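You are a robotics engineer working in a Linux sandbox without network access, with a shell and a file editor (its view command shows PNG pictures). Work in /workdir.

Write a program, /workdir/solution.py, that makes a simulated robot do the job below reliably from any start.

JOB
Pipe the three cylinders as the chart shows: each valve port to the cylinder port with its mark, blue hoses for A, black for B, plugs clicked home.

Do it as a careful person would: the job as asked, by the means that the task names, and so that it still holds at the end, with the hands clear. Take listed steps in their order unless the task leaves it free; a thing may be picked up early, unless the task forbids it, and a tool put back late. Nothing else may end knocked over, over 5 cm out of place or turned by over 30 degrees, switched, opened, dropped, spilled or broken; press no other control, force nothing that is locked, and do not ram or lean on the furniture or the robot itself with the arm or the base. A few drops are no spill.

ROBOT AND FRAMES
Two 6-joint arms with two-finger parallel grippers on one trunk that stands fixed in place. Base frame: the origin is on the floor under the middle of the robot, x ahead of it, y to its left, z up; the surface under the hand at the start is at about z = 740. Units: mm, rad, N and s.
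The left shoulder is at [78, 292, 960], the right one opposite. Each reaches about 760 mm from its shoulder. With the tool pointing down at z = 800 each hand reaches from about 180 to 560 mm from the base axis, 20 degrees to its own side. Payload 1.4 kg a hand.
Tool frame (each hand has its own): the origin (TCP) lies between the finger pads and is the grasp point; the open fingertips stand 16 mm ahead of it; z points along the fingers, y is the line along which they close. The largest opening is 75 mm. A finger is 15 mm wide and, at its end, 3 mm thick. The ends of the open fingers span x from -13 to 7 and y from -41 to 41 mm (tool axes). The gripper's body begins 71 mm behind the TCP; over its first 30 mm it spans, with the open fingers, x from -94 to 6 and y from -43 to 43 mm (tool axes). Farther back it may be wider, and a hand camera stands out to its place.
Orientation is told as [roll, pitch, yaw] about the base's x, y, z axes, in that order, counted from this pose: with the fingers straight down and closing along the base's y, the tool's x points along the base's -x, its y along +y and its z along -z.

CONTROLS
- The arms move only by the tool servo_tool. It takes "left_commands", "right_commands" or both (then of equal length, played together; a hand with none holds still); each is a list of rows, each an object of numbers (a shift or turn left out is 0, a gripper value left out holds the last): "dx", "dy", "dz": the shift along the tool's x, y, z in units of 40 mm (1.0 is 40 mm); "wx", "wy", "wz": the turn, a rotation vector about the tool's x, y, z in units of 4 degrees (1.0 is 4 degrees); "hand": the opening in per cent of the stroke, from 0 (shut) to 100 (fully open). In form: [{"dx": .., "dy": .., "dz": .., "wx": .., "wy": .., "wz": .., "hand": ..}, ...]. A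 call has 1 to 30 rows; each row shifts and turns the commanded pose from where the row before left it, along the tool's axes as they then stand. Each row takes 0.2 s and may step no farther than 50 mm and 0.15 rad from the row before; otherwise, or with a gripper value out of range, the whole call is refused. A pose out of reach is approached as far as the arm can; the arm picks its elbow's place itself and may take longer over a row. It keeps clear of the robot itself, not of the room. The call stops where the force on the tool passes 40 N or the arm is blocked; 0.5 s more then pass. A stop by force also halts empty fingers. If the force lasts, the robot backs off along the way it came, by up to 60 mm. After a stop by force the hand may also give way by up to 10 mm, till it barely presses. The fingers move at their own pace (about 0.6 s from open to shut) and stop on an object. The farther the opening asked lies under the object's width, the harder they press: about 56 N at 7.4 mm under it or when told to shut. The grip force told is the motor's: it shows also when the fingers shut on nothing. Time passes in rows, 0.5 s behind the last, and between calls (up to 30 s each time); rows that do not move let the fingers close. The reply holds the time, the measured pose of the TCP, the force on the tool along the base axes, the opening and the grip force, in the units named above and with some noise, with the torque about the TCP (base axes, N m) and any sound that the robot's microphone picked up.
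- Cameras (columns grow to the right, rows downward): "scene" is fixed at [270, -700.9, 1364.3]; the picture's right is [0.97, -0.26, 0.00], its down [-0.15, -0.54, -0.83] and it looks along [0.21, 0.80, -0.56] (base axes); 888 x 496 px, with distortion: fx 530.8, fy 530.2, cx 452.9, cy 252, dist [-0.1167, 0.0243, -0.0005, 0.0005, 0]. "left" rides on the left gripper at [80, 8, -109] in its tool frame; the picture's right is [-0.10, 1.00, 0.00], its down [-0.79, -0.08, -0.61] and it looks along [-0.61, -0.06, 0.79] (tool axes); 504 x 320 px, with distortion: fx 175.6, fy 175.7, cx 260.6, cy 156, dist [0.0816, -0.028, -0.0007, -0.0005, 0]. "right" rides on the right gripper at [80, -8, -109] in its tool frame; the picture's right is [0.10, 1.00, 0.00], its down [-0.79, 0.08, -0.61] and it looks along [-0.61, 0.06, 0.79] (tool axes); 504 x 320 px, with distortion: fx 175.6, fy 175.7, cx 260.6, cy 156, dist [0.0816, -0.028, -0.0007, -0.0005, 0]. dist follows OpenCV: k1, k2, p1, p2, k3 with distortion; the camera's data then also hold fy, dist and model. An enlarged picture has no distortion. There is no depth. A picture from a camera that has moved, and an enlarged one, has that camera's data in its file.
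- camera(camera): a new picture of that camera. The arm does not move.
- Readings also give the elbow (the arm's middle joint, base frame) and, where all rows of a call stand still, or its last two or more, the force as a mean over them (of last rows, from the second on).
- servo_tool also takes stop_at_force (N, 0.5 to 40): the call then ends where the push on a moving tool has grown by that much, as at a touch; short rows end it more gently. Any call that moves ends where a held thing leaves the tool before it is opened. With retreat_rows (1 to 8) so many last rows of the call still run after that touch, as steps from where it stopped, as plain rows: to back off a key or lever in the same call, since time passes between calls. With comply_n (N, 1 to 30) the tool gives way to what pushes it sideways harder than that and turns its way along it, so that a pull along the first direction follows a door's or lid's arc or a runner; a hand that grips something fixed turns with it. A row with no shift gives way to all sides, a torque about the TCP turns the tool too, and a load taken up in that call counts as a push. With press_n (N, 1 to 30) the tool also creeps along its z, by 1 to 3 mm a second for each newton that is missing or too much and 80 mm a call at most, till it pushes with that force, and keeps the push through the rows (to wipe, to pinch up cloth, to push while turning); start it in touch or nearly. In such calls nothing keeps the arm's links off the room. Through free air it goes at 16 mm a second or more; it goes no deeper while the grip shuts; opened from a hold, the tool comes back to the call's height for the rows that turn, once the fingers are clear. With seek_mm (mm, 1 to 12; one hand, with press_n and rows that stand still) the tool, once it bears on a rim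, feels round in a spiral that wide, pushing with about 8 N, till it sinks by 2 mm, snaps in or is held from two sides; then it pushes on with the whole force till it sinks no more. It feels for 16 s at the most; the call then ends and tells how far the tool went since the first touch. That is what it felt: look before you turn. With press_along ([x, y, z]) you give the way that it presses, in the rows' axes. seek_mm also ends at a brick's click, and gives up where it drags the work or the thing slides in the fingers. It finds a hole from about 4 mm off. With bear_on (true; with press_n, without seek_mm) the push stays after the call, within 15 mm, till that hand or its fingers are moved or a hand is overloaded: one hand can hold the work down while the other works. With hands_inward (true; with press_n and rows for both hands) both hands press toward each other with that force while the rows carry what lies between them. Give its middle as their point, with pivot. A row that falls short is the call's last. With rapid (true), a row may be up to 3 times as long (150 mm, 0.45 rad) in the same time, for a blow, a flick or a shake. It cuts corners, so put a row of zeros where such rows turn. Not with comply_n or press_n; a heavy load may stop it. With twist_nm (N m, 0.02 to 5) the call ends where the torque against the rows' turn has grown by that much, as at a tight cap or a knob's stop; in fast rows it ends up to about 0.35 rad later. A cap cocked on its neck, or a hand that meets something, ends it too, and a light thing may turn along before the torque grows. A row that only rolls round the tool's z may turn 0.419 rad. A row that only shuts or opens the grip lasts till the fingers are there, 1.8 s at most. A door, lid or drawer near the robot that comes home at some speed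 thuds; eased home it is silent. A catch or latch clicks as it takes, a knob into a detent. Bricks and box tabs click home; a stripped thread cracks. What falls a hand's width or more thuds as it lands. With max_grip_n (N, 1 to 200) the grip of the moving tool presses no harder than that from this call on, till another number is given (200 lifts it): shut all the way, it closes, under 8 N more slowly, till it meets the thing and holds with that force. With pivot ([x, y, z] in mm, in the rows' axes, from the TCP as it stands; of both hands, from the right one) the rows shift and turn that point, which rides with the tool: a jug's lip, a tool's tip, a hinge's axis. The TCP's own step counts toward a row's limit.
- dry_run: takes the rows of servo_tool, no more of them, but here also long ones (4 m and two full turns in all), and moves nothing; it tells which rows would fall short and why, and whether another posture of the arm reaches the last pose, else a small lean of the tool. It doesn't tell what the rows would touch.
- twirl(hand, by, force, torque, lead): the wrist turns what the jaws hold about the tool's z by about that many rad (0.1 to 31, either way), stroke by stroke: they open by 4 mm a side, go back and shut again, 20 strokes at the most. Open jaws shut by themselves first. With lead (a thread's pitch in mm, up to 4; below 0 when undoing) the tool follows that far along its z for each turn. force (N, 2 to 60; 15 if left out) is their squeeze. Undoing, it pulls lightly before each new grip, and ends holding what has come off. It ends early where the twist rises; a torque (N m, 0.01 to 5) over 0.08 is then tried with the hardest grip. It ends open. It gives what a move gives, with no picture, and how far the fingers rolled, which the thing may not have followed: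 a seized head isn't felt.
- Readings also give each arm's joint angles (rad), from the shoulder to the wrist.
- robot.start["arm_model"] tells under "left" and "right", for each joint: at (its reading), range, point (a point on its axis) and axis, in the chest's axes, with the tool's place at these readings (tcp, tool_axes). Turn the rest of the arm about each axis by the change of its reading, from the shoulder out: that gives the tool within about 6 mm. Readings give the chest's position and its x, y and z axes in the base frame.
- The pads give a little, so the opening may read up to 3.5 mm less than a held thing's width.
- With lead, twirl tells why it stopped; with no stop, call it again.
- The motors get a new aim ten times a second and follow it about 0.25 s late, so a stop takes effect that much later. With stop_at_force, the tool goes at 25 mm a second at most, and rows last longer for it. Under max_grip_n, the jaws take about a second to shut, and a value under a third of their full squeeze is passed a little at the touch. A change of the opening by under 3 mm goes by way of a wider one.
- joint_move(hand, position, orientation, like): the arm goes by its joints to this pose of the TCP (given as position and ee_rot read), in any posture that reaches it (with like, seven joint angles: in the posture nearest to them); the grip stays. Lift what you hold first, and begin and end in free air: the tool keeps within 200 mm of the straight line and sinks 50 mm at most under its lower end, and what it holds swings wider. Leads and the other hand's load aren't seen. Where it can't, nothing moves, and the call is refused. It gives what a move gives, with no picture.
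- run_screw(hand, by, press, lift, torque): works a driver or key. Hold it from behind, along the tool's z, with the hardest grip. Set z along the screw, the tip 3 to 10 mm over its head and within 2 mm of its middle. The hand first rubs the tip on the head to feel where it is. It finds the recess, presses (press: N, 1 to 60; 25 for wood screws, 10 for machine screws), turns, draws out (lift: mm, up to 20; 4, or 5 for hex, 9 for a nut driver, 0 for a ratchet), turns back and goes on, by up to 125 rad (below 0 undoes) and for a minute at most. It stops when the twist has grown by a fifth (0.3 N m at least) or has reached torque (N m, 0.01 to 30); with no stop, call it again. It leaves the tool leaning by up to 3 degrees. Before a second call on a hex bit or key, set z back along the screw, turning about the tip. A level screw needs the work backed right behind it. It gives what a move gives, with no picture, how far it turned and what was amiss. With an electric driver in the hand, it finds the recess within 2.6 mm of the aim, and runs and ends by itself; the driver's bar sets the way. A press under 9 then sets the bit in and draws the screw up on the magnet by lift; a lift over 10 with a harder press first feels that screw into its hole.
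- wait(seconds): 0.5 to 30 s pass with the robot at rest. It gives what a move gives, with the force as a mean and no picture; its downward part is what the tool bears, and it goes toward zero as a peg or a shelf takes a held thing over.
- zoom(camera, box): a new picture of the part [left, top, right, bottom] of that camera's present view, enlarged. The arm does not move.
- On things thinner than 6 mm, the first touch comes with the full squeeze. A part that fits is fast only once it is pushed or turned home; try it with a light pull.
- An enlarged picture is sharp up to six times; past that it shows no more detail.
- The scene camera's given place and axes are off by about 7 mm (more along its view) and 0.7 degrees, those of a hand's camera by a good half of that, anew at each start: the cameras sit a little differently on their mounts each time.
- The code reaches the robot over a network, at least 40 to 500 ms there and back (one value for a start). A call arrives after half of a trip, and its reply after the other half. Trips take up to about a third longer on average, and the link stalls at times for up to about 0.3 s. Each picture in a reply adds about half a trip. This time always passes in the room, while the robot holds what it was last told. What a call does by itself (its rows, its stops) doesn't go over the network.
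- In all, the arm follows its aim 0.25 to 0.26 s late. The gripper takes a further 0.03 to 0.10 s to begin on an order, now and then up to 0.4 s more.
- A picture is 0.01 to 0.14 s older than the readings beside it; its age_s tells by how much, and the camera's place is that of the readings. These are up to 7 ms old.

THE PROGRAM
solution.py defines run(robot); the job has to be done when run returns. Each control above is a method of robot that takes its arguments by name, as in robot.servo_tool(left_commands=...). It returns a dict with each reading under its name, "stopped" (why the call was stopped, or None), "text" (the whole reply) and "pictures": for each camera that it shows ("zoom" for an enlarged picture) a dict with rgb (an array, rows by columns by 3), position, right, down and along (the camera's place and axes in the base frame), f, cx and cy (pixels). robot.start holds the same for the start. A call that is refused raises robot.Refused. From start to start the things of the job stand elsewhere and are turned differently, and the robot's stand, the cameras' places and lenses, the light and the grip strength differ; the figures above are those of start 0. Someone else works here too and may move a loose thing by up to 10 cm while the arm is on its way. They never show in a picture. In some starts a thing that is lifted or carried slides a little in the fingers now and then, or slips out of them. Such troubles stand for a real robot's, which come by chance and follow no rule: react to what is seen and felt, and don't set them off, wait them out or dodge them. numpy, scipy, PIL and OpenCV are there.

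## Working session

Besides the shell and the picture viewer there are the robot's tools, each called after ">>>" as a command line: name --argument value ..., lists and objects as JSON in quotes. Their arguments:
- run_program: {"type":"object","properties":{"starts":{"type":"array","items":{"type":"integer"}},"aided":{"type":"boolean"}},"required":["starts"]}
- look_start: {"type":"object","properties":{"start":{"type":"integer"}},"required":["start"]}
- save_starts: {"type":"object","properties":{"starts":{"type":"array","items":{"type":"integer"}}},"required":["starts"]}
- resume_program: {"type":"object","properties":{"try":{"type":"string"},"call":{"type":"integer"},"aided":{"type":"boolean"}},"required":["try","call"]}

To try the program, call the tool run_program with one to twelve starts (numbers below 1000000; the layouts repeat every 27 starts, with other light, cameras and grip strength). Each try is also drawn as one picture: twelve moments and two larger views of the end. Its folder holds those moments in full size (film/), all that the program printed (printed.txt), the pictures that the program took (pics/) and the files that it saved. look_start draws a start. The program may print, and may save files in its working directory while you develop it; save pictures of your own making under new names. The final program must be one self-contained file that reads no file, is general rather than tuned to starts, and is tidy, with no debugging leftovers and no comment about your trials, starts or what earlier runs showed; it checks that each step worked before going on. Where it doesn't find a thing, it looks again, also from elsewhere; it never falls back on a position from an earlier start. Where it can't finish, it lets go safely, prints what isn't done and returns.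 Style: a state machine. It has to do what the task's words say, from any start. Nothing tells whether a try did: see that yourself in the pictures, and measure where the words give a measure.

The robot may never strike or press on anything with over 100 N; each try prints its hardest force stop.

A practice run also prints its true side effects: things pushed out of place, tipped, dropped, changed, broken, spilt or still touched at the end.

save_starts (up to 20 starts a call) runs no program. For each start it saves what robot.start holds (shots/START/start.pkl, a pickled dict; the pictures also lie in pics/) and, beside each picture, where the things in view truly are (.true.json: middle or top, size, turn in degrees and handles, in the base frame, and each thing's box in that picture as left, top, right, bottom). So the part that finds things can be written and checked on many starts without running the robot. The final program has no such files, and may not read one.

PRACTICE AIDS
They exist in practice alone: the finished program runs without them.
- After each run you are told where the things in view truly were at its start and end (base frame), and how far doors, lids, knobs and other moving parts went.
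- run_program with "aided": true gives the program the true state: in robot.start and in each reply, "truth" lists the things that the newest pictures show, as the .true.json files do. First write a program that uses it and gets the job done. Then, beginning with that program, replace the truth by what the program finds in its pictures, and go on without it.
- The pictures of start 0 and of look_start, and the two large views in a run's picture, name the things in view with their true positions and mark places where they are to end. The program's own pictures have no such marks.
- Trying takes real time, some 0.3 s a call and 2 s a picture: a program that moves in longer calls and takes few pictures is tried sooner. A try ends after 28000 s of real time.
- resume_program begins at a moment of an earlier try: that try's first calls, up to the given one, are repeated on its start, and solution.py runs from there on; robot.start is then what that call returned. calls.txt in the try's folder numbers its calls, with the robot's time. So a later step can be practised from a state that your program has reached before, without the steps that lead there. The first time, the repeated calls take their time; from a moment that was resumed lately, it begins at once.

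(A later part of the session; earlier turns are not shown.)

```bash
cd /workdir/dev/src; cat e_table.py e_zplug.py
```

```text
# ---------------------------------------------------------------- the table: plugs and hoses

PLUG_HEIGHT = 8.0
HEX_END = 13.0
STEM_TIP = 27.0
BOOT_END = 22.0
HOSE_LENGTH = 413.0
TRACE_STEP = 5.0
NO_LINK = 40.0
SURE_LINK = 8.0
COLOURS = {'A': 'blue', 'B': 'black'}


@dataclass(eq=False)
class Plug:
    """A loose plug: where the middle of its hexagon is, the way its stem points and how far it dips."""
    colour: str
    place: np.ndarray
    heading: float
    score: float = 0.0
    height: float = PLUG_HEIGHT
    dip: float = 0.0

    def pose(self):
        return frame([*self.place, self.height], rotation(Z * self.heading) @ rotation(Y * self.dip))

    def point(self, along):
        return self.place + along * np.array([np.cos(self.heading), np.sin(self.heading)])

    def distances(self, places):
        """How far the places are from the plug's axis, between its boot and its stem."""
        local = (places - self.place) @ rotation(Z * self.heading)[:2, :2]
        return np.hypot(local[:, 0] - np.clip(local[:, 0], -BOOT_END, STEM_TIP - 6), local[:, 1])


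def patch(along, across):
    return np.array([(x, y) for x in along for y in across], float)


def ramp(values, low, high):
    return np.clip((values - low) / (high - low), 0, 1)


class TableMap:
    """The table from above, a millimetre a pixel, sorted by colour into layers.
    Where several pictures show a spot, the first one counts."""

    PARTS = (('hose', 2.0, patch((-20, -18, -16, -14.5), (-3.5, 0, 3.5))),
             ('hose', 1.0, patch((-31, -28, -25), (-1, 1))),
             ('steel', 2.0, patch((-10, -5, 0, 5, 10), (-6, -3, 0, 3, 6))),
             ('brass', 1.5, patch((17, 20, 23), (-1.8, 0, 1.8))),
             ('table', 0.6, patch((20, 24, 28), (-7, 7))),
             ('table', 0.5, patch((-8, 0, 8), (-13, 13))),
             ('table', 0.5, patch((-30, -26), (-7, 7))),
             ('table', 0.5, patch((32, 35), (-2, 2))))

    def __init__(self, views, low, high):
        self.low, self.eye = np.array(low, float), views[0][1][:3, 3]
        xs, ys = np.meshgrid(np.arange(low[0], high[0]), np.arange(low[1], high[1]), indexing='ij')
        points = np.dstack([xs, ys, np.full(xs.shape, PLUG_HEIGHT)])
        bare = (xs < -3) | (np.abs(ys) > 445)
        colour, self.known = np.ones(points.shape, np.float32), np.zeros(xs.shape, bool)
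        for picture, camera in views:
            local = carried(inverse(camera), points)
            pixels = picture.pixels(local).astype(np.float32)
            shown = picture.shows(pixels, 1) & bare & (local[..., 2] > 20)
            if shown.any():
                tile = cv2.remap(picture.rgb, pixels, None, cv2.INTER_LINEAR) + 8
                fresh = shown & ~self.known
                colour[fresh] = tile[fresh] / np.median(tile[shown], axis=0)
                self.known |= shown
        self.front = self.front_edge(np.log(colour))
        self.known &= xs > self.front + 2
        colour[~self.known] = 1.0
        small = np.clip(100 * colour[::2, ::2], 1, 255).astype(np.uint8)
        ground = cv2.resize(cv2.medianBlur(small, 31), xs.shape[::-1]).astype(np.float32) / 100
        self.known &= np.abs(np.log(ground)).max(2) < 0.7
        red, green, blue = cv2.split(np.log(colour / ground))
        light, cold = (red + green) / 2, blue - red
        hose = ramp(cold, 0.45, 0.85)
        thing = np.maximum(ramp(np.abs(light), 0.15, 0.4), ramp(np.abs(cold), 0.07, 0.17))
        self.layers = {'blue': hose, 'black': ramp(-light, 0.5, 0.9) * (1 - hose), 'table': 1 - thing,
                       'steel': thing * (1 - hose) * ramp(cold, -0.2, -0.05) * (1 - 0.6 * ramp(-light, 1.0, 1.4)),
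                       'brass': np.maximum(ramp(-cold, 0.03, 0.18), 0.35 * thing * (1 - ramp(cold, 0.0, 0.12)))}
        for name in self.layers:
            self.layers[name][~self.known] = 0.7 if name == 'table' else 0.15

    def front_edge(self, colour):
        """The x at which the table ends towards the robot, or the map does."""
        alike = self.known & (np.abs(colour[..., 1]) < 0.4) & (np.abs(colour[..., 0] - colour[..., 2]) < 0.12)
        bare_rows = alike.sum(1) > 0.2 * self.known.sum(1)
        beyond = np.flatnonzero(np.convolve(bare_rows, np.ones(12))[:int(max(-200 - self.low[0], 0))] == 0)
        return self.low[0] + beyond.max(initial=0)

    def sample(self, layer, places, outside=0.0):
        layer = self.layers[layer] if isinstance(layer, str) else layer
        index = np.moveaxis(places - self.low, -1, 0)
        return map_coordinates(layer, index, order=1, cval=outside)

    def plug_scores(self, colour, poses):
        """How much the map looks like a plug at each (x, y, heading), from 0 to 1."""
        along = np.c_[np.cos(poses[:, 2]), np.sin(poses[:, 2])][:, None]
        across = along[..., ::-1] * [-1, 1]
        total = 0.0
        for layer, weight, points in self.PARTS:
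            places = poses[:, None, :2] + along * points[:, :1] + across * points[:, 1:]
            share = self.sample(colour if layer == 'hose' else layer, places).mean(1)
            floor = 0.3 if layer == 'table' else 0.05
            total = total + weight * np.log(floor + (1 - floor) * share)
        return np.exp(total / sum(part[1] for part in self.PARTS))

    def plugs(self, colour, random):
        """All that looks like a plug of this colour, the likeliest first."""
        boots = np.argwhere(cv2.blur(self.layers[colour], (7, 7))[::2, ::2] > 0.62) * 2 + self.low
        if not len(boots):
            return []
        headings = np.tile(np.arange(36) * np.pi / 18, len(boots))
        ways = np.c_[np.cos(headings), np.sin(headings)]
        poses = np.c_[np.repeat(boots, 36, axis=0) + 17 * ways, headings]
        brass = cv2.blur(self.layers['brass'], (5, 5))
        poses = poses[self.sample(brass, poses[:, :2] + 20 * ways) > 0.08]
        scores, found = self.plug_scores(colour, poses), []
        while len(poses) and scores.max() > 0.25 and len(found) < 14:
            best = poses[scores.argmax()]
            for size in (2.0, 1.5, 1.0, 0.7):
                trials = best + random.normal(size=(150, 3)) * size * [1, 1, 0.05]
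                best = trials[np.argsort(-self.plug_scores(colour, trials))[:10]].mean(0)
            apart = np.linalg.norm(poses[:, :2] - poses[scores.argmax(), :2], axis=1) > 11
            poses, scores = poses[apart], scores[apart]
            found.append(Plug(colour, best[:2], wrapped(best[2]), self.plug_scores(colour, best[None])[0]))
        return found

    def spot(self, point):
        """Where a point above the table shows on the map."""
        return (self.eye + (point - self.eye) * (self.eye[2] - PLUG_HEIGHT) / (self.eye[2] - point[2]))[:2]

    def outlet(self, end):
        """Where the hose leaves a loose plug, or the plug in a port, and the way it runs from there."""
        if isinstance(end, Plug):
            return np.r_[end.point(-BOOT_END), end.heading + np.pi]
        return np.r_[self.spot(carried(home_pose(end), -X * BOOT_END)), np.pi]

    def gaps(self, colour):
        """For each spot, what it costs to suppose that a hose of this colour passes there."""
        own = cv2.GaussianBlur(self.layers[colour], (0, 0), 1.0)
        likelihood = np.maximum(own, 0.25 * np.maximum(1 - self.layers['table'], ~self.known))
        likelihood[:int(self.front + 3 - self.low[0])] = 0.45
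        return -1.5 * np.log(0.01 + likelihood)


class Trace:
    """Every way that a hose may take on the map from one of its ends, in even steps. Each state is a
    place and a heading, with its cost over the best one of its step and the state that it came from."""

    TURNS = np.array([0, 0.06, -0.06, 0.14, -0.14, 0.26, -0.26, 0.45, -0.45])

    def __init__(self, table, colour, end):
        self.table, self.end, self.gaps = table, end, table.gaps(colour)
        bend = 1.5 * np.log(1 + (self.TURNS / 0.17) ** 2)
        states = table.outlet(end) + grid((-2, 0, 2), (-2, 0, 2), (-0.3, 0, 0.3))
        costs, earlier = np.zeros(len(states)), 0
        steps = [(states, costs, costs, np.full(len(states), -1))]
        for length in np.arange(TRACE_STEP, HOSE_LENGTH + 90, TRACE_STEP):
            parents = np.repeat(np.arange(len(states)), len(self.TURNS))
            headings = (states[:, 2:] + self.TURNS).ravel()
            ways = TRACE_STEP * np.c_[np.cos(headings), np.sin(headings)]
            places = states[parents, :2] + ways
            costs = (costs[:, None] + bend).ravel() + sum(
                table.sample(self.gaps, places - back * ways, outside=2.0) for back in (0, 0.5)) / 2
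            order = np.argsort(costs)
            cells = np.round(np.c_[places / 2, wrapped(headings) / 0.12])[order] @ [1e6, 1e3, 1]
            kept = order[np.sort(np.unique(cells, return_index=True)[1])[:900]]
            kept = kept[costs[kept] < costs.min() + NO_LINK]
            parents, earlier = parents[kept] + earlier, earlier + len(states)
            states, costs = np.c_[places, headings][kept], costs[kept] - costs.min()
            steps.append((states, costs, np.full(len(kept), length), parents))
        self.states, self.costs, self.lengths, self.parents = map(np.concatenate, zip(*steps))

    def route(self, index):
        indices = [index]
        while self.parents[indices[-1]] >= 0:
            indices.append(self.parents[indices[-1]])
        return self.states[indices[::-1], :2]

    def to(self, other):
        """How badly the map agrees with a hose to that other end, and its route."""
        loose = isinstance(self.end, Plug) and isinstance(other, Plug)
        expected, leeway = (HOSE_LENGTH, 8) if loose else (HOSE_LENGTH + 10, 18)
        miss = self.states - self.table.outlet(other)
        total = self.costs + (miss[:, :2] ** 2).sum(1) / 32 + 2 * wrapped(miss[:, 2] + np.pi) ** 2
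        total = total + np.hypot(1, (self.lengths - expected) / leeway) ** 2 / 2
        too_far = np.linalg.norm(miss[0, :2]) > expected + 2 * leeway
        return min(total.min(), NO_LINK) + NO_LINK * too_far, self.route(total.argmin())

    def onward(self):
        """The likeliest route, as far as the hose shows on the table."""
        route = self.route((self.costs + np.abs(self.lengths - HOSE_LENGTH + 40)).argmin())
        faint = np.convolve(self.table.sample(self.gaps, route, outside=2.0) > 0.9, np.ones(9), 'valid') == 9
        return route[:next((k for k in np.flatnonzero(faint) if k > 12), len(route))]


@dataclass(eq=False)
class Hose:
    """A hose's ends (a loose plug, a port, or None if it is not found), its route on the map, and
    by what margin the ends belong together."""
    ends: tuple
    route: np.ndarray
    margin: float = 0.0

    def reversed(self):
        return Hose(self.ends[::-1], self.route[::-1], self.margin)


def home_pose(port):
    """The pose of a plug that is home in the port."""
    return frame(PORTS[port] - X * HEX_END)


def pairings(indices, single):
    """Every way to pair the indices off that leaves at most so many single."""
    if len(indices) < 2:
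        return [[]] if len(indices) <= single else []
    first, rest = indices[0], indices[1:]
    return (pairings(rest, single - 1) if single else []) + [
        [(first, other)] + pairs for other in rest for pairs in pairings([k for k in rest if k != other], single)]


def best_pairs(costs, unseen):
    """The likeliest pairing of the ends in sight, each pair with how much worse the best one without it is."""
    options = sorted((sum(costs[pair] - 0.9 * NO_LINK for pair in pairs), pairs)
                     for pairs in pairings(list(range(len(costs))), unseen))
    least, best = options[0]
    return [(*pair, next((cost - least for cost, pairs in options if pair not in pairs), NO_LINK)) for pair in best]


def likeness(one, other):
    """From 0 to 1: how nearly two ends lie alike."""
    if isinstance(one, Plug) and isinstance(other, Plug):
        apart = np.hypot(np.linalg.norm(one.place - other.place), 25 * wrapped(one.heading - other.heading))
        return (one.colour == other.colour) / (1 + (apart / 25) ** 2)
    return float(one == other)


def find_hoses(tables, colour, ends, unseen, earlier):
    """Joins the ends of one colour into hoses, by the maps and by which ends belonged together earlier."""
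    traces = [[Trace(table, colour, end) for end in ends] for table in tables]
    costs, routes = np.full((len(ends), len(ends)), np.inf), {}
    for row in traces:
        for i, j in combinations(range(len(ends)), 2):
            (there, route), (back, return_route) = row[i].to(ends[j]), row[j].to(ends[i])
            if (there + back) / 2 < costs[i, j]:
                costs[i, j], routes[i, j] = (there + back) / 2, route if there < back else return_route[::-1]
    for hose in earlier:
        known = np.outer(*([likeness(old, end) for end in ends] for old in hose.ends))
        costs = costs - np.maximum(known, known.T) * min(hose.margin, 15)
    hoses = [Hose((ends[i], ends[j]), routes[i, j], margin) for i, j, margin in best_pairs(costs, unseen)
             if margin > SURE_LINK or isinstance(ends[i], Plug) and isinstance(ends[j], Plug)]
    return hoses + [Hose((end, None), trace.onward()) for end, trace in zip(ends, traces[0])
                    if not any(end in hose.ends for hose in hoses)]


def stands_apart(plug, others):
    """Whether the plug does not mostly lie within one of the others."""
    spine = np.array([plug.point(along) for along in np.linspace(-BOOT_END, HEX_END, 8)])
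    return all((other.distances(spine) < 10.5).mean() < 0.5 for other in others)


# ---------------------------------------------------------------- a plug from close by

HEX_CORNER = 8.66
BEVEL = 0.45
BOOT_RADII = (5.9, 3.55)
STEM_RADIUS = 3.0
PLUG_AGREEMENT = 0.37
PLUG_PROFILE = ((-BOOT_END - 0.01, -BOOT_END, -HEX_END, 0.01 - HEX_END, HEX_END, HEX_END + 0.01, STEM_TIP, STEM_TIP + 0.01),
                (2.5, BOOT_RADII[1], BOOT_RADII[0], 7.4, 7.4, STEM_RADIUS, STEM_RADIUS, 0))


def radial(angle):
    return np.cos(angle) * Z + np.sin(angle) * Y


def plug_edges(colour, roll, eye):
    """The edges of a plug, its hexagon rolled so far, that show from this point of its frame."""
    edges, channel, none = Edges(0.12), NOT_BLUE if colour == 'blue' else LIGHT, np.zeros(3)
    for angle in roll + np.arange(6) * np.pi / 3:
        first, second = HEX_CORNER * radial(angle), HEX_CORNER * radial(angle + np.pi / 3)
        face, neighbour = radial(angle + np.pi / 6), radial(angle - np.pi / 6)
        facing, rear, front = face @ eye > 7.5, -HEX_END * X, HEX_END * X
        if facing:
            edges.line(rear + BEVEL * X + first, rear + BEVEL * X + second, -face, none, LIGHT, 7)
            edges.line(front + first, front + second, face, none, ANY_CHANGE, 7, 0.8)
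        else:
            edges.line(rear + first, rear + second, face, none, ANY_CHANGE, 5, 0.6)
        if facing or neighbour @ eye > 7.5:
            edges.line(rear + first, front + first, unit(np.cross(X, eye)), none, ANY_CHANGE, 6, 0.4)
    edges.circle(-HEX_END * X, Z, Y, BOOT_RADII[0], channel, 28)
    edges.circle(-BOOT_END * X, Z, Y, BOOT_RADII[1], ANY_CHANGE, 14, weight=0.6)
    edges.circle(STEM_TIP * X, Z, Y, STEM_RADIUS, ANY_CHANGE, 10, weight=0.5)
    taper, bearing = (BOOT_RADII[0] - BOOT_RADII[1]) / (BOOT_END - HEX_END), np.arctan2(eye[1], eye[2])
    grazing = np.arccos(np.clip((BOOT_RADII[0] + taper * (eye[0] + HEX_END)) / np.hypot(*eye[1:]), -1, 1))
    for side in (1, -1):
        out = radial(bearing + side * grazing)
        edges.line(BOOT_RADII[0] * out - HEX_END * X, BOOT_RADII[1] * out - BOOT_END * X, out, none, channel, 7)
        out = STEM_RADIUS * radial(bearing + side * np.pi / 2)
        edges.line(out + HEX_END * X, out + STEM_TIP * X, out, none, ANY_CHANGE, 6, 0.6)
    points = edges.rows[:, None, :3]
    rays = points + unit(eye - points) * np.arange(0.5, 40)[:, None]
    covered = np.linalg.norm(rays[..., 1:], axis=-1) < np.interp(rays[..., 0], *PLUG_PROFILE) - 0.15
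    return edges.only(~covered.any(1))


class Grain:
    """Where a picture has edges, faint or strong, and which way they run: a complex number of
    twice the edge's angle for each pixel."""

    def __init__(self, picture):
        self.picture, self.blurs = picture, {}
        lifted = cv2.GaussianBlur(16 * np.sqrt(picture.rgb + 4), (0, 0), 0.9)
        squares = ((np.gradient(lifted, axis=1) + 1j * np.gradient(lifted, axis=0)) ** 2).mean(2)
        squares = squares / (cv2.GaussianBlur(np.abs(squares), (0, 0), 3) + 0.5 * np.abs(squares) + 1)
        self.field = np.dstack([squares.real, squares.imag]).astype(np.float32)

    def scores(self, edges, seen, centre, twists, blur):
        """The mean agreement with the edges, blurred by so many mm, for each twist of the pose."""
        rows, _, normals, scale = edges.in_view(self.picture, seen)
        if not len(rows):
            return np.zeros(len(twists))
        sigma = round(max(blur * np.median(scale), 0.5), 1)
        if sigma not in self.blurs:
            self.blurs[sigma] = cv2.GaussianBlur(self.field, (0, 0), sigma)
        turns = Rotation.from_rotvec(twists[:, 3:]).as_matrix()
        points = (rows[:, :3] - centre) @ turns.transpose(0, 2, 1) + centre + twists[:, None, :3]
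        pixels = self.picture.pixels(carried(seen, points)).astype(np.float32)
        doubled = np.c_[normals[:, 0] ** 2 - normals[:, 1] ** 2, 2 * normals[:, 0] * normals[:, 1]]
        return (cv2.remap(self.blurs[sigma], pixels, None, cv2.INTER_LINEAR) * doubled).sum(2) @ rows[:, 13] / edges.rows[:, 13].sum()


def fit_plug(picture, camera, colour, expected, doubt, random):
    """A plug's pose near the expected one, and how well its edges agree with the picture.
    The doubt is that of a twist about the middle of the hexagon's rear face."""
    grain, expected, centre, starts, fits = Grain(picture), inverse(camera) @ expected, -HEX_END * X, [], []
    for roll in np.arange(5) * np.pi / 15:
        edges = plug_edges(colour, roll, inverse(expected)[:3, 3])
        twists = random.multivariate_normal(np.zeros(6), doubt, 5000)
        for twist in twists[np.argsort(-grain.scores(edges, expected, centre, twists, 0.5))[:6]]:
            seen = expected @ twist_frame(twist, centre)
            for blur in (0.4, 0.3, 0.2):
                trials = random.multivariate_normal(np.zeros(6), blur ** 2 * sight_doubt(seen), 250)
                scores = grain.scores(edges, seen, centre, trials, blur)
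                seen = seen @ twist_frame(trials[np.argsort(-scores)[:3]].mean(0), centre)
            starts.append((scores.max(), roll, seen))
    for _, roll, seen in sorted(starts, key=lambda start: -start[0])[:8]:
        edges = plug_edges(colour, roll, inverse(seen)[:3, 3])
        seen = edges.fit([picture], seen, centre, doubt + spread(0, [6, 0, 0]), (0.7, 0.5, 0.4, 0.3))[0]
        fits.append((camera @ seen, grain.scores(edges, seen, centre, np.zeros((1, 6)), 0.1)[0]))
    return max(fits, key=lambda fit: fit[1])


def examine(arm, plug, random):
    """The loose plug as a close-up shows it, or None if there is no plug."""
    picture = close_up(arm, carried(plug.pose(), 2 * X), 6)
    camera = arm.camera(picture.joints)
    pose, agreement = fit_plug(picture, camera, plug.colour, plug.pose(), spread([3.5, 3.5, 1.5], [3, 6, 4]), random)
    if agreement < PLUG_AGREEMENT:
        return None
    place, eye, dip = pose[:3, 3], camera[:3, 3], -np.arcsin(pose[2, 0])
    height = max(place[2], PLUG_HEIGHT + HEX_END * max(abs(dip) - 0.03, 0))
    place = place + (eye - place) * (height - place[2]) / (eye[2] - place[2])
    return Plug(plug.colour, place[:2], np.arctan2(pose[1, 0], pose[0, 0]), plug.score, height, dip)


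def sight_doubt(seen):
    """How a pose that looks nearly right may still be off: mostly along the line of sight."""
    sight = unit(inverse(seen)[:3, 3])
    return spread(1.2, [9, 6, 4]) + 60 * np.pad(np.outer(sight, sight), (0, 3))
```

```bash
cd /workdir/dev/src; cat f_plan.py
```

```text
# ---------------------------------------------------------------- room to move, grasps and plans

TILT = np.radians(30)
FINGERTIP_DROP = 17.2
BEHIND_MIDDLE = 8.0
HOVER = 90.0
HOSE_REACH = 385.0
PLUG_SPAN = HOSE_LENGTH + 2 * BOOT_END
OPEN_TABLE = np.array([(-200, -380), (-85, 380)])
RIG_BOXES = [((0, -439, 0), (104, 439, 11)), ((0, -115, 0), (60, 115, 76)), ((20, -115, 0), (60, 115, 96)),
             ((0, 186, 0), (34, 440, 76)), ((0, -440, 0), (34, -186, 76)), ((50, -130, 0), (84, 130, 154))]
GRASP_ANGLES = [(0, 0), (12, 0), (24, 0), (0, 12), (12, 12), (-12, 12), (0, 22), (12, 22), (-12, 22), (24, 12)]


@lru_cache
def gripper_points(opening):
    """Points on the fingers, the body and the camera, in the tool's frame."""
    depths = np.linspace(-13, 71, 11)
    fronts = np.interp(depths, (-16, 4, 20, 33, 41, 46), (-2, -18, -33, -52, -74, -93))
    widths = opening / 2 + np.interp(depths, (-14, 14, 30, 50, 70), (2, 7, 12, 20, 25))
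    fingers = [grid(np.linspace(front, 7, 6), (-width, width), [-depth])
               for depth, front, width in zip(depths, fronts, widths)]
    return np.vstack([*fingers, grid(np.linspace(-94, 6, 8), np.linspace(-43, 43, 6), (-71, -101)),
                      grid(np.linspace(60, 105, 4), np.linspace(-30, 30, 5), (-100, -135))])


class Room:
    """What the gripper has to keep clear of: the rig, the plugs in it and the robot's own foot."""

    def __init__(self, plugged):
        sticking_out = [(mouth - [BOOT_END + HEX_END if port in plugged else 0, 9, 9], mouth + [FITTING, 9, 9])
                        for port, mouth in PORTS.items()]
        self.low, self.high = np.array(RIG_BOXES + sticking_out, float).transpose(1, 0, 2)

    def clearance(self, arm, pose, opening):
        points = carried(pose, gripper_points(round(opening)))
        outside = np.maximum(np.maximum(self.low - points[:, None], points[:, None] - self.high), 0)
        return np.sqrt((outside ** 2).sum(-1).min())

    @staticmethod
    def clear_of_foot(arm, pose):
        points = carried(arm.rig() @ pose, [(0, 0, -110), (80, 0, -109)])
        return np.all((points[:, 0] + np.minimum(np.abs(points[:, 1]), 300) / 15 > (241, 203)) | (points[:, 2] > 895))

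    def admits(self, arm, poses, opening, margin=3.5):
        """Whether the gripper has room in all these poses, and the arm reaches the first and the last."""
        return (all(self.clear_of_foot(arm, pose) and self.clearance(arm, pose, opening) > margin for pose in poses)
                and all(arm.solve(pose) is not None for pose in (poses[0], poses[-1])))


@dataclass(eq=False)
class Grasp:
    """A way to take a plug from the table: the tool swung off the plug's heading and leant sideways."""
    arm: Arm
    plug: Plug
    swing: float = 0.0
    lean: float = 0.0
    cost: float = 0.0

    def opening(self):
        return 27 + 24 * abs(np.sin(self.swing)) - 8 * abs(self.lean)

    def rise(self, opening):
        """How far the TCP stands over the plug's axis when the lower fingertip touches the table."""
        return FINGERTIP_DROP + ((opening / 2 + 2) * abs(np.sin(self.lean)) - PLUG_HEIGHT) / np.cos(self.lean)

    def dip(self):
        """As much of the plug's dip as the tool follows."""
        return np.clip(self.plug.dip * np.cos(self.swing), -0.24, 0.16)

    def pose(self, height=0.0):
        axes = rotation(Z * (self.plug.heading + self.swing)) @ rotation(X * self.lean)
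        dipped, behind = axes @ rotation(Y * self.dip()), BEHIND_MIDDLE - 8 * abs(np.sin(self.swing)) - 6 * abs(self.lean)
        place = self.plug.pose()[:3, 3] + dipped @ [-behind, 0, self.rise(self.opening())] + height * axes[:, 2]
        return frame(place, dipped @ tool_axes(0, TILT))

    def held(self):
        """The plug's pose in the tool's frame, once the fingers have lined it up."""
        plug = level_frame((BEHIND_MIDDLE, 0, -self.rise(16)), 0 if self.forward() else np.pi)
        return frame(axes=tool_axes(0, TILT).T @ rotation(-Y * self.dip())) @ plug @ frame(axes=rotation(Y * self.plug.dip))

    def forward(self):
        return np.cos(self.swing) > 0

    def at(self, spot):
        """The same hold on the plug, lying on that spot."""
        return Grasp(self.arm, spot, 0 if self.forward() else np.pi)

    def fits(self, room):
        return room.admits(self.arm, [self.pose(height) for height in (0, 20, 40, 65, HOVER)], self.opening())


def insertion(arm, port, held, room):
    """The plug's pose at home in the port, rolled as the arm needs it; None if the arm can't get there."""
    for roll in np.radians([0, -12, 12, -24, 24]):
        home = home_pose(port) @ frame(axes=rotation(X * roll))
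        if room.admits(arm, [shifted(home, -X * gap) @ inverse(held) for gap in (-2, 20, 45)], 26, margin=1.0):
            return home
    return None


def other_port(port):
    return 'cylinder' if port[0] == 'valve' else 'valve', port[1]


def colour_of(port):
    return COLOURS[port[1][1]]


def open_ports(plugged):
    """The ports that may come next. A begun hose is finished first; the hoses of the upper
    cylinder come last, as they hang in front of the valve block."""
    left = [port for port in PORTS if port not in plugged]
    lower = [port for port in left if port[1][0] != '2']
    begun = [port for port in lower if other_port(port) in plugged]
    return begun or lower or [port for port in left if port[0] == 'valve'] or left


def towed(hand, chain, length):
    """A hose runs from the hand through a chain of points on the table, the last of which is its
    far end. Returns the chain that is left once it is drawn to no more than this length."""
    points = np.vstack([hand, np.c_[chain, np.zeros(len(chain))]])
    along = distances_along(points)
    return np.vstack([chain[:-1][along[1:-1] < length], [np.interp(length, along, points[:, k]) for k in (0, 1)]])


def hindrance(chain, port):
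    """What it costs to take the far end of a hose to this port, if the hose comes from its other port
    through this chain: it may lie badly, or be hooked under loops so that it falls short."""
    ends = [home_pose(end)[:2, 3] - [BOOT_END + 20, 0] for end in (other_port(port), port)]
    needed = distances_along(np.vstack([ends[0], chain[:-1], ends[1]]))[-1] + 40
    return max(needed - 370, 0) / 6 + np.linalg.norm(chain[-1] - np.clip(chain[-1], *OPEN_TABLE)) / 5


@dataclass
class Move:
    """What to take, and the port to put it into or else the spot to lay it down on. On the way it
    may have to be drawn to a pose. With no port, it is a hose that is taken, by its middle."""
    grasp: Grasp
    port: tuple
    spot: Plug = None
    draw: np.ndarray = None
    cost: float = 0.0


class Planner:
    """Chooses the next move from one look at the table."""

    def __init__(self, arms, plugged, table, plugs, misses):
        self.arms, self.plugged, self.table, self.plugs, self.misses = arms, plugged, table, plugs, misses
        self.room, self.known_grasps = Room(plugged), {}
        self.hoses = np.maximum(table.layers['blue'], table.layers['black'])
        self.inserters = {port: [arm for arm in arms if insertion(
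            arm, port, Grasp(arm, Plug('', np.zeros(2), 0)).held(), self.room) is not None] for port in PORTS if port not in plugged}
        self.loops = np.vstack([np.zeros((1, 2))] + [
            Trace(table, colour_of(port), port).to(other_port(port))[1]
            for port in plugged if port[0] == 'valve' and other_port(port) in plugged])

    def chain(self, route, far_end):
        """Where a route passes under the loops of finished hoses, and then its far end."""
        under = np.linalg.norm(route[:, None] - self.loops, axis=2).min(1) < 4
        return np.vstack([route[under], far_end.place if isinstance(far_end, Plug) else route[-1]])

    def clutter(self, plug, along, across):
        """From 0 to 1: how much of other hoses and plugs lies on this patch round the plug."""
        places = plug.place + patch(along, across) @ rotation(Z * plug.heading)[:2, :2].T
        taken = self.table.sample(self.hoses, places, outside=1.0)
        for other in self.plugs:
            if not plug.colour or np.linalg.norm(other.place - plug.place) > 5:
                taken = np.maximum(taken, other.distances(places) < 8)
        return np.sort(taken)[-4:].mean()

    def grasp(self, plug, arm, backward=False):
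        """The arm's best way to take the plug, or None."""
        if (plug, arm, backward) not in self.known_grasps:
            options = [Grasp(arm, plug, side * swing + np.pi * backward, side * lean, 6 * abs(swing) + 18 * lean)
                       for swing, lean in np.radians(GRASP_ANGLES) for side in (1, -1)]
            crowding = 8 * self.clutter(plug, np.arange(-10, 9, 3), (-16, -14, -12, 12, 14, 16))
            stretch = max(-arm.sign * carried(arm.rig(), [*plug.place, 0])[1], 0) / 60
            for option in options:
                option.cost += crowding + stretch + sum(
                    3 + 4 * (miss.arm is arm and (miss.swing, miss.lean) == (option.swing, option.lean))
                    for miss in self.misses if np.linalg.norm(miss.plug.place - plug.place) < 15)
            options.sort(key=lambda option: option.cost)
            self.known_grasps[plug, arm, backward] = next((o for o in options if o.fits(self.room)), None)
        return self.known_grasps[plug, arm, backward]

    def direct(self, plug, port):
        """The best grasp that takes the plug straight to the port, or None."""
        grasps = [self.grasp(plug, arm) for arm in self.inserters[port]]
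        return min(filter(None, grasps), key=lambda grasp: grasp.cost, default=None)

    def spots(self, plug, port):
        """Clear spots, the best first, from which an arm could take the plug straight to the port."""
        anchor = home_pose(other_port(port))[:2, 3] if other_port(port) in self.plugged else None
        options = []
        for x, y in grid((-110, -135, -160, -185), np.arange(-300, 301, 30)):
            place = np.array([x, y], float)
            if np.linalg.norm(place - plug.place) > 30 and (anchor is None or np.linalg.norm(place - anchor) < HOSE_REACH):
                for heading in np.radians([0, -35, 35, -70, 70, -100, 100]):
                    spot = Plug(plug.colour, place, heading)
                    detour = np.linalg.norm(place - plug.place) + abs(y - PORTS[port][1])
                    options.append((12 * self.clutter(spot, np.arange(-25, 31, 4), np.arange(-22, 23, 4))
                                    + detour / 100 + abs(heading), spot))
        return (spot for _, spot in sorted(options, key=lambda option: option[0])[:300]
                if any(Grasp(arm, spot).fits(self.room) for arm in self.inserters[port]))

    def handover(self, plug, port, grasps=None):
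        """A move that lays the plug down where an arm can take it on to the port, or None."""
        grasps = grasps or [self.grasp(plug, arm, backward) for backward in (False, True) for arm in self.arms]
        grasps = sorted(filter(None, grasps), key=lambda grasp: grasp.cost + 5 * (not grasp.forward()))
        for spot in self.spots(plug, port) if grasps else ():
            for grasp in grasps:
                if grasp.at(spot).fits(self.room):
                    return Move(grasp, port, spot, cost=10 + grasp.cost)
        return None

    def draws(self, hose, port):
        """The ways to bring the first end of a hose to this port, straight or by a place where it draws
        the hose out from under the loops: the cost, that place and the chain left; the best first."""
        start, goal = hose.ends[0].pose()[:3, 3], home_pose(port)[:3, 3]
        chain, options = self.chain(hose.route, hose.ends[1]), []
        for place in [start] + [np.array([x, y, z]) for x, z in ((np.clip(start[0], -220, -120), 100), (-230, 190))
                                for y in range(-480, 481, 40)]:
            left = towed(goal, towed(place, chain, PLUG_SPAN), PLUG_SPAN)
            detour = distances_along([start, place, goal])[-1] - np.linalg.norm(goal - start)
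            doubling = (len(chain) > 1) * (1 - unit(place[:2] - chain[0]) @ unit(start[:2] - chain[0]))
            options.append((hindrance(left, other_port(port)) + detour / 120 + 2 * doubling,
                            None if place is start else place, left))
        return sorted(options, key=lambda option: option[0])

    def draw_pose(self, grasp, place):
        """A pose of the tool that holds the plug at this place, or None."""
        for heading in grasp.plug.heading * np.array([1, 0.6, 0.3, 0, -0.4]) * grasp.forward():
            pose = level_frame(place, heading) @ inverse(grasp.held())
            if grasp.forward() and self.room.admits(grasp.arm, [pose], 16, margin=15):
                return pose
        return None

    def outlook(self, hose, port):
        """What it costs, beyond the moves themselves, to begin this hose at this port: hoses near the
        rig go first, before loops lie over them, and a hose should not have to cross itself."""
        here, there, first, last = PORTS[port], PORTS[other_port(port)], hose.route[0], hose.route[-1]
        crossed = (first[1] - last[1]) * (here[1] - there[1]) < 0
        cost = crossed * abs(here[1] - there[1]) / 15 + np.linalg.norm(here[:2] - first) / 150
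        cost += np.interp(max(first[0], last[0]), (-280, -90, -25), (35, 22, 0)) + 12 * (hose.ends[1] is None)
        return cost + 4 * sum(other is not hose.ends[0] and other.place[0] > -85 and abs(other.place[1] - here[1]) < 110
                              for other in self.plugs)

    def carry(self, plug, port):
        """The best move that takes the plug to the port or nearer to it, or None."""
        grasp = self.direct(plug, port)
        return self.handover(plug, port) if grasp is None else Move(grasp, port, cost=grasp.cost)

    def begin(self, hose, port):
        """The best move that begins this hose at this port, its cost counting the other end too; or None."""
        move, partner = self.carry(hose.ends[0], port), hose.ends[1]
        if move is None:
            return None
        for cost, place, chain in self.draws(hose, port):
            move.draw = None if place is None else self.draw_pose(move.grasp, place)
            if place is None or move.draw is not None:
                break
        if partner is None or np.linalg.norm(chain[-1] - partner.place) > 5:
            way = chain[-1] - np.vstack([PORTS[port][:2] if place is None else place[:2], chain])[-2]
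            partner = Plug(move.grasp.plug.colour, chain[-1], np.arctan2(way[1], way[0]))
        grasp = self.direct(partner, other_port(port))
        move.cost += cost + self.outlook(hose, port) + (8 if grasp is None else grasp.cost / 2)
        return move

    def drag(self, hose):
        """A move that takes the hose itself and draws its far end out into the open, or None."""
        near, far_end = hose.ends
        route, anchored, options = hose.route, not isinstance(near, Plug), []
        hidden = 0 if far_end else max(HOSE_LENGTH - distances_along(route)[-1], 0)
        for k in range(20 if anchored else 8, len(route) - 3, 3):
            way, length = route[k + 2] - route[k - 2], k * TRACE_STEP
            piece = Plug('', route[k], np.arctan2(way[1], way[0]))
            chain = self.chain(route[k + 3:], far_end)
            if hidden > 50:
                chain = np.vstack([chain, chain[-1] + hidden * unit(route[-1] - route[-4])])
            crowding = 15 * self.clutter(piece, np.arange(-14, 15, 4), (-19, -16, -13, -10, 10, 13, 16, 19))
            for place in grid((-100, -150, -200), route[k, 1] + np.arange(-320, 321, 40), [60]):
                left = towed(place, chain, HOSE_LENGTH - length + BOOT_END)
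                in_reach = not anchored or np.linalg.norm(place - home_pose(near)[:3, 3] + X * BOOT_END) < length - 25
                if in_reach and np.linalg.norm(left[-1] - chain[-1]) > 40:
                    cost = hindrance(left, other_port(near)) if anchored else np.linalg.norm(
                        left[-1] - np.clip(left[-1], *OPEN_TABLE)) / 5
                    options.append((cost + crowding + np.linalg.norm(place[:2] - route[k]) / 100, piece, place))
        best = None
        for cost, piece, place in sorted(options, key=lambda option: option[0]):
            if best is not None and cost > best.cost:
                break
            for grasp in filter(None, (self.grasp(piece, arm, backward) for arm in self.arms for backward in (False, True))):
                spot = Plug('', place[:2], piece.heading)
                if (best is None or cost + grasp.cost < best.cost) and replace(grasp, plug=spot).fits(self.room):
                    best = Move(grasp, None, spot, cost=cost + grasp.cost)
        return best

    def choose(self, hoses, hooked, may_drag):
        """The cheapest move, or None if there is none."""
        hoses, ports = hoses + [hose.reversed() for hose in hoses], open_ports(self.plugged)
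        begun = [other_port(port) for port in ports if other_port(port) in self.plugged]
        moves = [self.carry(hose.ends[1], other_port(hose.ends[0])) for hose in hoses
                 if hose.ends[0] in begun and hose.ends[1] is not None]
        loose = [hose for hose in hoses if all(end is None or isinstance(end, Plug) for end in hose.ends) and hose.ends[0]]
        wishes = [(self.outlook(hose, port) + self.draws(hose, port)[0][0], hose, port) for hose in loose for port in ports
                  if hose.ends[0].colour == colour_of(port) and other_port(port) not in self.plugged]
        for least, hose, port in sorted(wishes, key=lambda wish: wish[0]):
            if not any(move is not None and move.cost < least for move in moves):
                moves.append(self.begin(hose, port))
        best = min(filter(None, moves), key=lambda move: move.cost, default=None)
        if hooked or may_drag and (best is None or best.grasp.cost > 22):
            drags = [self.drag(hose) for hose in ([hose for hose in hoses if hose.ends[0] in begun] or loose)]
            return min(filter(None, drags), key=lambda move: move.cost, default=best)
        return best
```

```bash
cd /workdir/dev/src; cat g_job.py
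```

```text
# ---------------------------------------------------------------- the job

STEM = STEM_TIP - HEX_END
STAND_OFF = 18.0
SURE_PLUG = 0.8
MAX_TROUBLES = 40
SURVEY_TILES = {STROKE: ((0, 0, 176, 112), (164, 0, 340, 112), (328, 0, 504, 112), (172, 84, 348, 196)),
                0: ((60, 84, 250, 205), (270, 84, 460, 205))}
SURVEY_PLACES = ((-225, 20, 275), (-205, 200, 245), (-205, -200, 245), (-170, 90, 200), (-170, -90, 200))
CALIBRATION_VIEWS = (((-90, 280, 150), 0, 30, (0, 272, 50)), ((-130, 300, 160), 55, 25, (0, 344, 50)),
                     ((-150, 80, 170), -65, 30, (0, 0, 60)), ((-60, 50, 130), 0, 30, (0, 50, 60)))
MAX_TRIES = 7


def name(port):
    return ' '.join(port)


class Piping:
    """A state machine: each state does one step, checks it and returns the next state."""

    def __init__(self, robot):
        self.robot, self.random = robot, np.random.default_rng(0)
        self.arms = [Arm(robot, side) for side in ('right', 'left')]
        self.arm = self.arms[1]
        self.plugged, self.plugs, self.hoses, self.misses, self.tables = set(), [], [], [], []
        self.planner, self.move, self.held, self.home, self.tries = None, None, None, None, 0
        self.offset, self.hooked, self.fumbles = np.zeros(3), False, 0

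    def run(self):
        state, troubles = self.calibrate, 0
        while state is not None:
            try:
                state = state()
            except (Trouble, self.robot.Refused) as trouble:
                print(f'{state.__name__}: {trouble}')
                troubles += 1
                state = self.recover if troubles < MAX_TROUBLES else None
        self.finish()

    # ---- moves

    def anchored(self, pose):
        """The pose, drawn in as far as a held plug's hose needs if its other end is plugged."""
        if self.held is None or other_port(self.move.port) not in self.plugged:
            return pose
        way = carried(pose @ self.held, -X * BOOT_END) - carried(home_pose(other_port(self.move.port)), -X * BOOT_END)
        return shifted(pose, -unit(way) * max(np.linalg.norm(way) - HOSE_REACH, 0))

    def travel(self, goal, opening=None):
        """Takes the working arm to the goal, by way of higher places if the straight way is not clear."""
        arm, room = self.arm, Room(self.plugged)
        arm.take_up_aim()
        arm.correction = np.eye(4)
        start, width = arm.pose(), max(arm.opening, opening or 0)
        margin = min(15, room.clearance(arm, start, width), room.clearance(arm, goal, width)) - 2
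        first, last = (self.anchored(frame((min(pose[0, 3], -120), pose[1, 3], max(pose[2, 3], 150)), pose[:3, :3]))
                       for pose in (start, goal))
        drawn_in = shifted(start, [-25, 40 * arm.sign, 60])
        for detour in ([], [last], [first], [first, last], [shifted(start, 50 * Z), shifted(goal, 50 * Z)], [drawn_in]):
            if all(arm.solve(pose, margin=0.05) is not None for pose in detour):
                passed = [arm.pose(joints) for joints in arm.path([*detour, goal], 15)]
                if all(room.clearance(arm, pose, width) > margin
                       and pose[2, 3] > min(start[2, 3], goal[2, 3]) - 15 for pose in passed):
                    return self.go(*detour, goal, opening=opening)
        raise Trouble(f'the {arm.side} arm has no clear way')

    def go(self, *poses, **manner):
        if not self.arm.move(*poses, **manner):
            self.hooked = self.held is not None and self.arm.opening > 12 and other_port(self.move.port) in self.plugged
            raise Trouble(f'the {self.arm.side} arm was held back on its way')

    def steer(self, goal, point, tolerance, step):
        """Moves until a point of the tool is on the line along which it has to go on."""
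        for _ in range(5):
            self.go(goal, step=step)
            miss = carried(self.arm.pose(), point) - carried(goal, point)
            if np.linalg.norm(miss * ([0.3, 1, 1] if self.held is not None else [1, 1, 0.3])) < tolerance:
                break

    def close_on(self, grasp):
        """From above the thing: goes down until the fingertips touch the table, and shuts them."""
        arm = self.arm
        self.steer(grasp.pose(22), np.zeros(3), 1.2, step=20)
        arm.move(grasp.pose(-2), step=9, learn=False)
        arm.push(grasp.pose(grasp.rise(16) - grasp.rise(grasp.opening()) - 2), -Z, [2] * 4, opening=0)

    def let_go(self, retreat):
        self.arm.ease()
        self.arm.set_fingers(26)
        self.held, self.arm.towing, self.fumbles = None, False, 0
        self.arm.move(retreat, step=18, learn=False)

    def check_grip(self):
        if self.arm.opening < 12:
            raise Trouble('the plug slipped from the fingers')

    def park(self):
        arm = self.arm
        self.travel(inverse(arm.rig()) @ frame((240, arm.sign * 420, 990), tool_axes(0, 0.25)), STROKE)

    def switch_to(self, arm):
        if arm is not self.arm:
            self.park()
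            self.arm = arm

    def look_at_rig(self, pose, point):
        self.travel(pose, STROKE)
        pictures = [Picture(self.arm), close_up(self.arm, point, 3)]
        return locate(self.arm, pictures, rig_edges(self.plugged), self.random)

    # ---- states

    def calibrate(self):
        """Each arm finds its own fingers, then the rig, and looks at it from several sides."""
        for arm, other in (self.arms, self.arms[::-1]):
            if len(arm.calibration.views) >= 3:
                continue
            self.switch_to(arm)
            if not arm.calibration.views:
                find_fingers(arm, Picture(arm), self.random)
                if other.calibration.views:
                    arm.calibration.expect(slice(0, 4), other.calibration.values[:4], [10, 10, 6, 0.02])
            mirror = np.array([1, arm.sign, 1])
            poses = [frame(mirror * place, tool_axes(0, 0.4)) for place in (
                (-110, 90, 230), (-150, 60, 220), (-120, 200, 220), (-130, -40, 230), (-70, 130, 230))]
            if not any(arm.solve(pose) is not None and self.look_at_rig(pose, [0, pose[1, 3], 60]) for pose in poses):
                raise Trouble('the rig is not in sight')
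            for place, heading, tilt, point in CALIBRATION_VIEWS:
                pose = frame(mirror * place, tool_axes(np.radians(heading * arm.sign), np.radians(tilt)))
                if arm.solve(pose) is not None:
                    self.look_at_rig(pose, mirror * point)
            if len(arm.calibration.views) < 3:
                raise Trouble('the rig was made out in too few views')
        return self.survey

    def survey(self):
        """Maps the table, from another place each time, until there is a move to make."""
        if len(self.plugged) == len(PORTS):
            return self.inspect
        if len(self.tables) == len(SURVEY_PLACES):
            raise Trouble('no plug can be taken')
        place = np.array(SURVEY_PLACES[len(self.tables)]) * [1, self.arm.sign, 1]
        for arm, tilt in ((arm, tilt) for arm in sorted(self.arms, key=lambda arm: arm is not self.arm)
                          for tilt in (0.12, 0.2, 0.3)):
            pose = frame(place, tool_axes(0.1 * arm.sign, tilt))
            if arm.solve(pose) is not None and (abs(place[1]) < 50 or arm.sign * place[1] > 0):
                break
        else:
            raise Trouble('no arm reaches the place to look from')
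        self.switch_to(arm)
        self.travel(pose, STROKE)
        pictures = [Picture(arm)] + [Picture(arm, box) for box in SURVEY_TILES[STROKE]]
        locate(arm, pictures, rig_edges(self.plugged), self.random)
        arm.set_fingers(0)
        pictures += [Picture(arm, box) for box in SURVEY_TILES[0]]
        if not self.tables:
            self.plugs = []
        self.tables.append(
            TableMap([(picture, arm.camera(picture.joints)) for picture in pictures[::-1]], (-330, -560), (20, 560)))
        return self.count

    def unseen(self, colour):
        """How many loose plugs of this colour have not been found."""
        return (sum(colour_of(port) == colour for port in PORTS if port not in self.plugged)
                - sum(plug.colour == colour for plug in self.plugs))

    def count(self):
        """Finds the loose plugs on the newest map; takes a closer look at what only may be one."""
        arm, table, looks = self.arm, self.tables[-1], 0
        for plug in sorted(table.plugs('blue', self.random) + table.plugs('black', self.random),
                           key=lambda plug: -plug.score):
            if self.unseen(plug.colour) > 0 and plug.score > 0.4 and looks < 10 and stands_apart(plug, self.plugs):
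                if plug.score < SURE_PLUG:
                    looks += 1
                    view, spine = View(arm), carried(inverse(arm.camera()) @ plug.pose(), np.outer((-22, 0, 27), X))
                    if not view.shows(view.pixels(spine), 0).all():
                        arm.set_fingers(STROKE * (arm.opening < STROKE / 2))
                    plug = examine(arm, plug, self.random)
                if plug is not None and stands_apart(plug, self.plugs):
                    self.plugs.append(plug)
        return self.plan

    def plan(self):
        """Works out which ends belong together and chooses the next move."""
        hoses = []
        for colour in COLOURS.values():
            ends = [plug for plug in self.plugs if plug.colour == colour] + [
                port for port in self.plugged if colour_of(port) == colour and other_port(port) not in self.plugged]
            hoses += find_hoses(self.tables, colour, ends, self.unseen(colour), self.hoses)
        self.planner = Planner(self.arms, self.plugged, self.tables[0], self.plugs, self.misses)
        self.move = self.planner.choose(hoses, self.hooked, may_drag=len(self.tables) > 1 or len(self.misses) > 1)
        if self.move is None:
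            return self.survey
        self.hoses, self.tables, self.hooked = [hose for hose in hoses if hose.ends[1]], [], False
        self.misses.append(self.move.grasp)
        self.switch_to(self.move.grasp.arm)
        self.travel(self.move.grasp.pose(HOVER), self.move.grasp.opening())
        locate(self.arm, [Picture(self.arm)], rig_edges(self.plugged), self.random)
        return self.pick if self.move.port else self.drag

    def drag(self):
        """Takes a hose, and draws it over the table until its plug lies where it can be taken."""
        arm, grasp = self.arm, self.move.grasp
        self.close_on(grasp)
        if not 0.7 < arm.opening < 6.5:
            raise Trouble(f'the fingers shut to {arm.opening:.0f} mm, not on one hose')
        arm.towing = True
        arm.move(grasp.pose(45), replace(grasp, plug=self.move.spot).pose(50), learn=False)
        low = arm.pose()
        low[2, 3] = 40 if low[0, 3] < -60 else low[2, 3]
        arm.move(low, learn=False)
        self.let_go(shifted(low, HOVER * Z))
        return self.survey

    def pick(self):
        """Looks at the plug from close by, takes it and lifts it."""
        arm, grasp = self.arm, self.move.grasp
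        plug = examine(arm, grasp.plug, self.random)
        if plug is None:
            raise Trouble('the plug is not where it was seen')
        grasp = next((option for option in (replace(grasp, plug=plug), self.planner.grasp(plug, arm, not grasp.forward()))
                      if option is not None and option.fits(self.planner.room)), None)
        if grasp is None:
            raise Trouble('there is no room to take the plug')
        if (grasp.swing, grasp.lean) != (self.move.grasp.swing, self.move.grasp.lean):
            arm.move(grasp.pose(HOVER), opening=grasp.opening())
        self.close_on(grasp)
        if not 13 < arm.opening < 18.2:
            raise Trouble(f'the fingers shut to {arm.opening:.0f} mm, not on the plug alone')
        self.held, arm.towing = grasp.held(), True
        self.go(self.anchored(grasp.pose(HOVER)))
        return self.draw

    def draw(self):
        """Draws the hose out from under the loops that lie over it, as far as it comes."""
        if self.move.draw is not None:
            try:
                self.travel(self.move.draw)
            except Trouble as trouble:
                print(f'draw: {trouble}')
        self.check_grip()
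        return self.align if self.move.spot is None else self.lay_down

    def lay_down(self):
        """Lays the held plug on the chosen spot, to be taken anew."""
        spot = self.move.grasp.at(self.move.spot)
        self.travel(self.anchored(spot.pose(50)))
        self.arm.move(spot.pose(2), step=18, learn=False)
        self.let_go(shifted(self.arm.pose(), HOVER * Z))
        self.relink(self.move.spot)
        return self.survey

    def relink(self, end):
        """Notes where the plug that was taken is now."""
        for hose in self.hoses:
            hose.ends = tuple(end if old is self.move.grasp.plug else old for old in hose.ends)

    def sight(self, learn=True):
        """Sees how the held plug sits in the fingers, and where the hand is before the rig."""
        arm = self.arm
        self.check_grip()
        close = close_up(arm, carried(arm.pose() @ self.held, 5 * X), 5.5)
        hidden, close.hidden = close.hidden, np.zeros_like(close.hidden)
        for doubt in (spread([4.5, 0.8, 3], [3, 8, 2]), spread([6, 1, 4], [3, 15, 3])):
            held, agreement = fit_plug(close, arm.true_mount(), self.move.grasp.plug.colour, self.held, doubt, self.random)
            if agreement > PLUG_AGREEMENT:
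                break
        else:
            raise Trouble('the plug is not made out in the fingers')
        self.held, close.hidden = unrolled(held, self.held), hidden
        pictures = [Picture(arm), close_up(arm, PORTS[self.move.port], 2.2), close]
        for picture in pictures:
            picture.hide(carried(inverse(arm.true_mount()) @ self.held, grid((-45, 16), (-10, 10), (-10, 10))))
        return locate(arm, pictures, rig_edges(self.plugged), self.random, learn)

    def aim(self):
        """Chooses how the held plug is to lie in its port."""
        self.home = insertion(self.arm, self.move.port, self.held, Room(self.plugged))
        if self.home is None:
            raise Trouble(f'the plug sits too badly in the fingers for {name(self.move.port)}')

    def tool_at(self, depth):
        """The tool's pose with the stem so deep in the port."""
        return self.home @ frame(X * (depth - STEM)) @ inverse(self.held)

    def tip(self):
        """Where the stem's tip is, from the mouth of the port."""
        return carried(self.arm.pose() @ self.held, X * STEM_TIP) - PORTS[self.move.port]

    def align(self):
        """Brings the plug before its port, and sees exactly how both lie."""
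        self.aim()
        self.travel(self.anchored(shifted(self.tool_at(-STAND_OFF), [-35, 0, 35])))
        for gap in (STAND_OFF, STAND_OFF + 20):
            self.steer(self.tool_at(-gap), np.zeros(3), 5, step=15)
            if self.sight():
                self.aim()
                self.tries, self.offset = 0, 0.6 * Z
                return self.enter
        raise Trouble('the rig is not made out from before the port')

    def enter(self):
        """Slides the stem into the bore, and looks whether it is in. If it has met the rim instead,
        the next aim allows for how far off it was."""
        arm, correction = self.arm, self.arm.correction
        arm.sounds = ''
        self.steer(shifted(self.tool_at(-4), self.offset), carried(self.held, X * STEM_TIP), 0.8, step=7)
        arm.move(shifted(self.tool_at(9), self.offset), step=3.5, learn=False)
        arm.push(shifted(self.tool_at(11), self.offset), X, (2, 4, 5, 5))
        seen, tip = self.sight(learn=False), self.tip()
        arm.correction = correction
        if 'snap' in arm.sounds or seen and tip[0] > 4 and np.linalg.norm(tip[1:]) < 2.5:
            return self.press
        miss = seen * tip + self.random.normal(0, 0.3 * self.tries, 3)
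        self.offset = np.clip(self.offset - 0.8 * miss, -9, 9) * [0, 1, 1]
        return self.back_out

    def back_out(self):
        self.arm.move(shifted(self.arm.pose(), -X * (max(self.tip()[0], 0) + 14)), step=7, learn=False)
        self.arm.take_up_aim()
        self.tries += 1
        if self.tries == MAX_TRIES:
            raise Trouble(f'the plug does not go into {name(self.move.port)}')
        self.aim()
        return self.enter

    def press(self):
        """Pushes the plug, harder each time, until it is heard to snap home."""
        arm = self.arm
        for force in (24, 28):
            arm.push(shifted(self.tool_at(STEM + 2), self.offset / 2), X, [*np.arange(8, force + 1, 2), force])
            arm.push(arm.pose(), X, (8, 2))
            if 'snap' in arm.sounds:
                return self.release
        return self.back_out

    def release(self):
        self.plugged.add(self.move.port)
        self.relink(self.move.port)
        self.misses = []
        self.let_go(shifted(self.arm.pose(), [-12, 0, 60]))
        return self.confirm

    def confirm(self):
        close_up(self.arm, PORTS[self.move.port] - 10 * X, 5)
        return self.survey

    def inspect(self):
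        return None

    def recover(self):
        """Frees the hand, a held plug being laid on the table first, and starts over from a fresh look."""
        arm, pose = self.arm, self.arm.pose()
        self.tables, self.fumbles = [], self.fumbles + 1
        if self.held is not None and arm.opening > 12 and self.fumbles < 4:
            grasp, plug = self.move.grasp, pose @ self.held
            move = self.planner.handover(grasp.plug, self.move.port, [grasp]) if self.fumbles == 1 else None
            below = Plug(grasp.plug.colour, np.clip(plug[:2, 3], *OPEN_TABLE), np.arctan2(plug[1, 0], plug[0, 0]))
            self.move.spot = below if self.fumbles > 1 else grasp.plug if self.hooked or move is None else move.spot
            if pose[0, 3] > -70 and pose[2, 3] > 40:
                arm.move(shifted(pose, -30 * X), step=10, learn=False)
            return self.lay_down
        if pose[2, 3] < HOVER or arm.towing:
            up = pose[:3, :3] @ [-np.sin(TILT), 0, -np.cos(TILT)]
            retreats = [shifted(pose, HOVER * up + aside) for aside in (0, [-15, 30 * arm.sign, 0], [-40, 70 * arm.sign, 0])]
            self.let_go(next((retreat for retreat in retreats if arm.solve(retreat, margin=0.05) is not None), pose))
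        self.fumbles = 0
        return self.calibrate

    def finish(self):
        """Takes both hands clear and tells what is left."""
        try:
            self.park()
        except (Trouble, self.robot.Refused) as trouble:
            print(f'finish: {trouble}')
        left = [name(port) for port in PORTS if port not in self.plugged]
        print('Not done: no plug is home in ' + ', '.join(left) if left else 'All six hoses are piped.')


def run(robot):
    Piping(robot).run()
```

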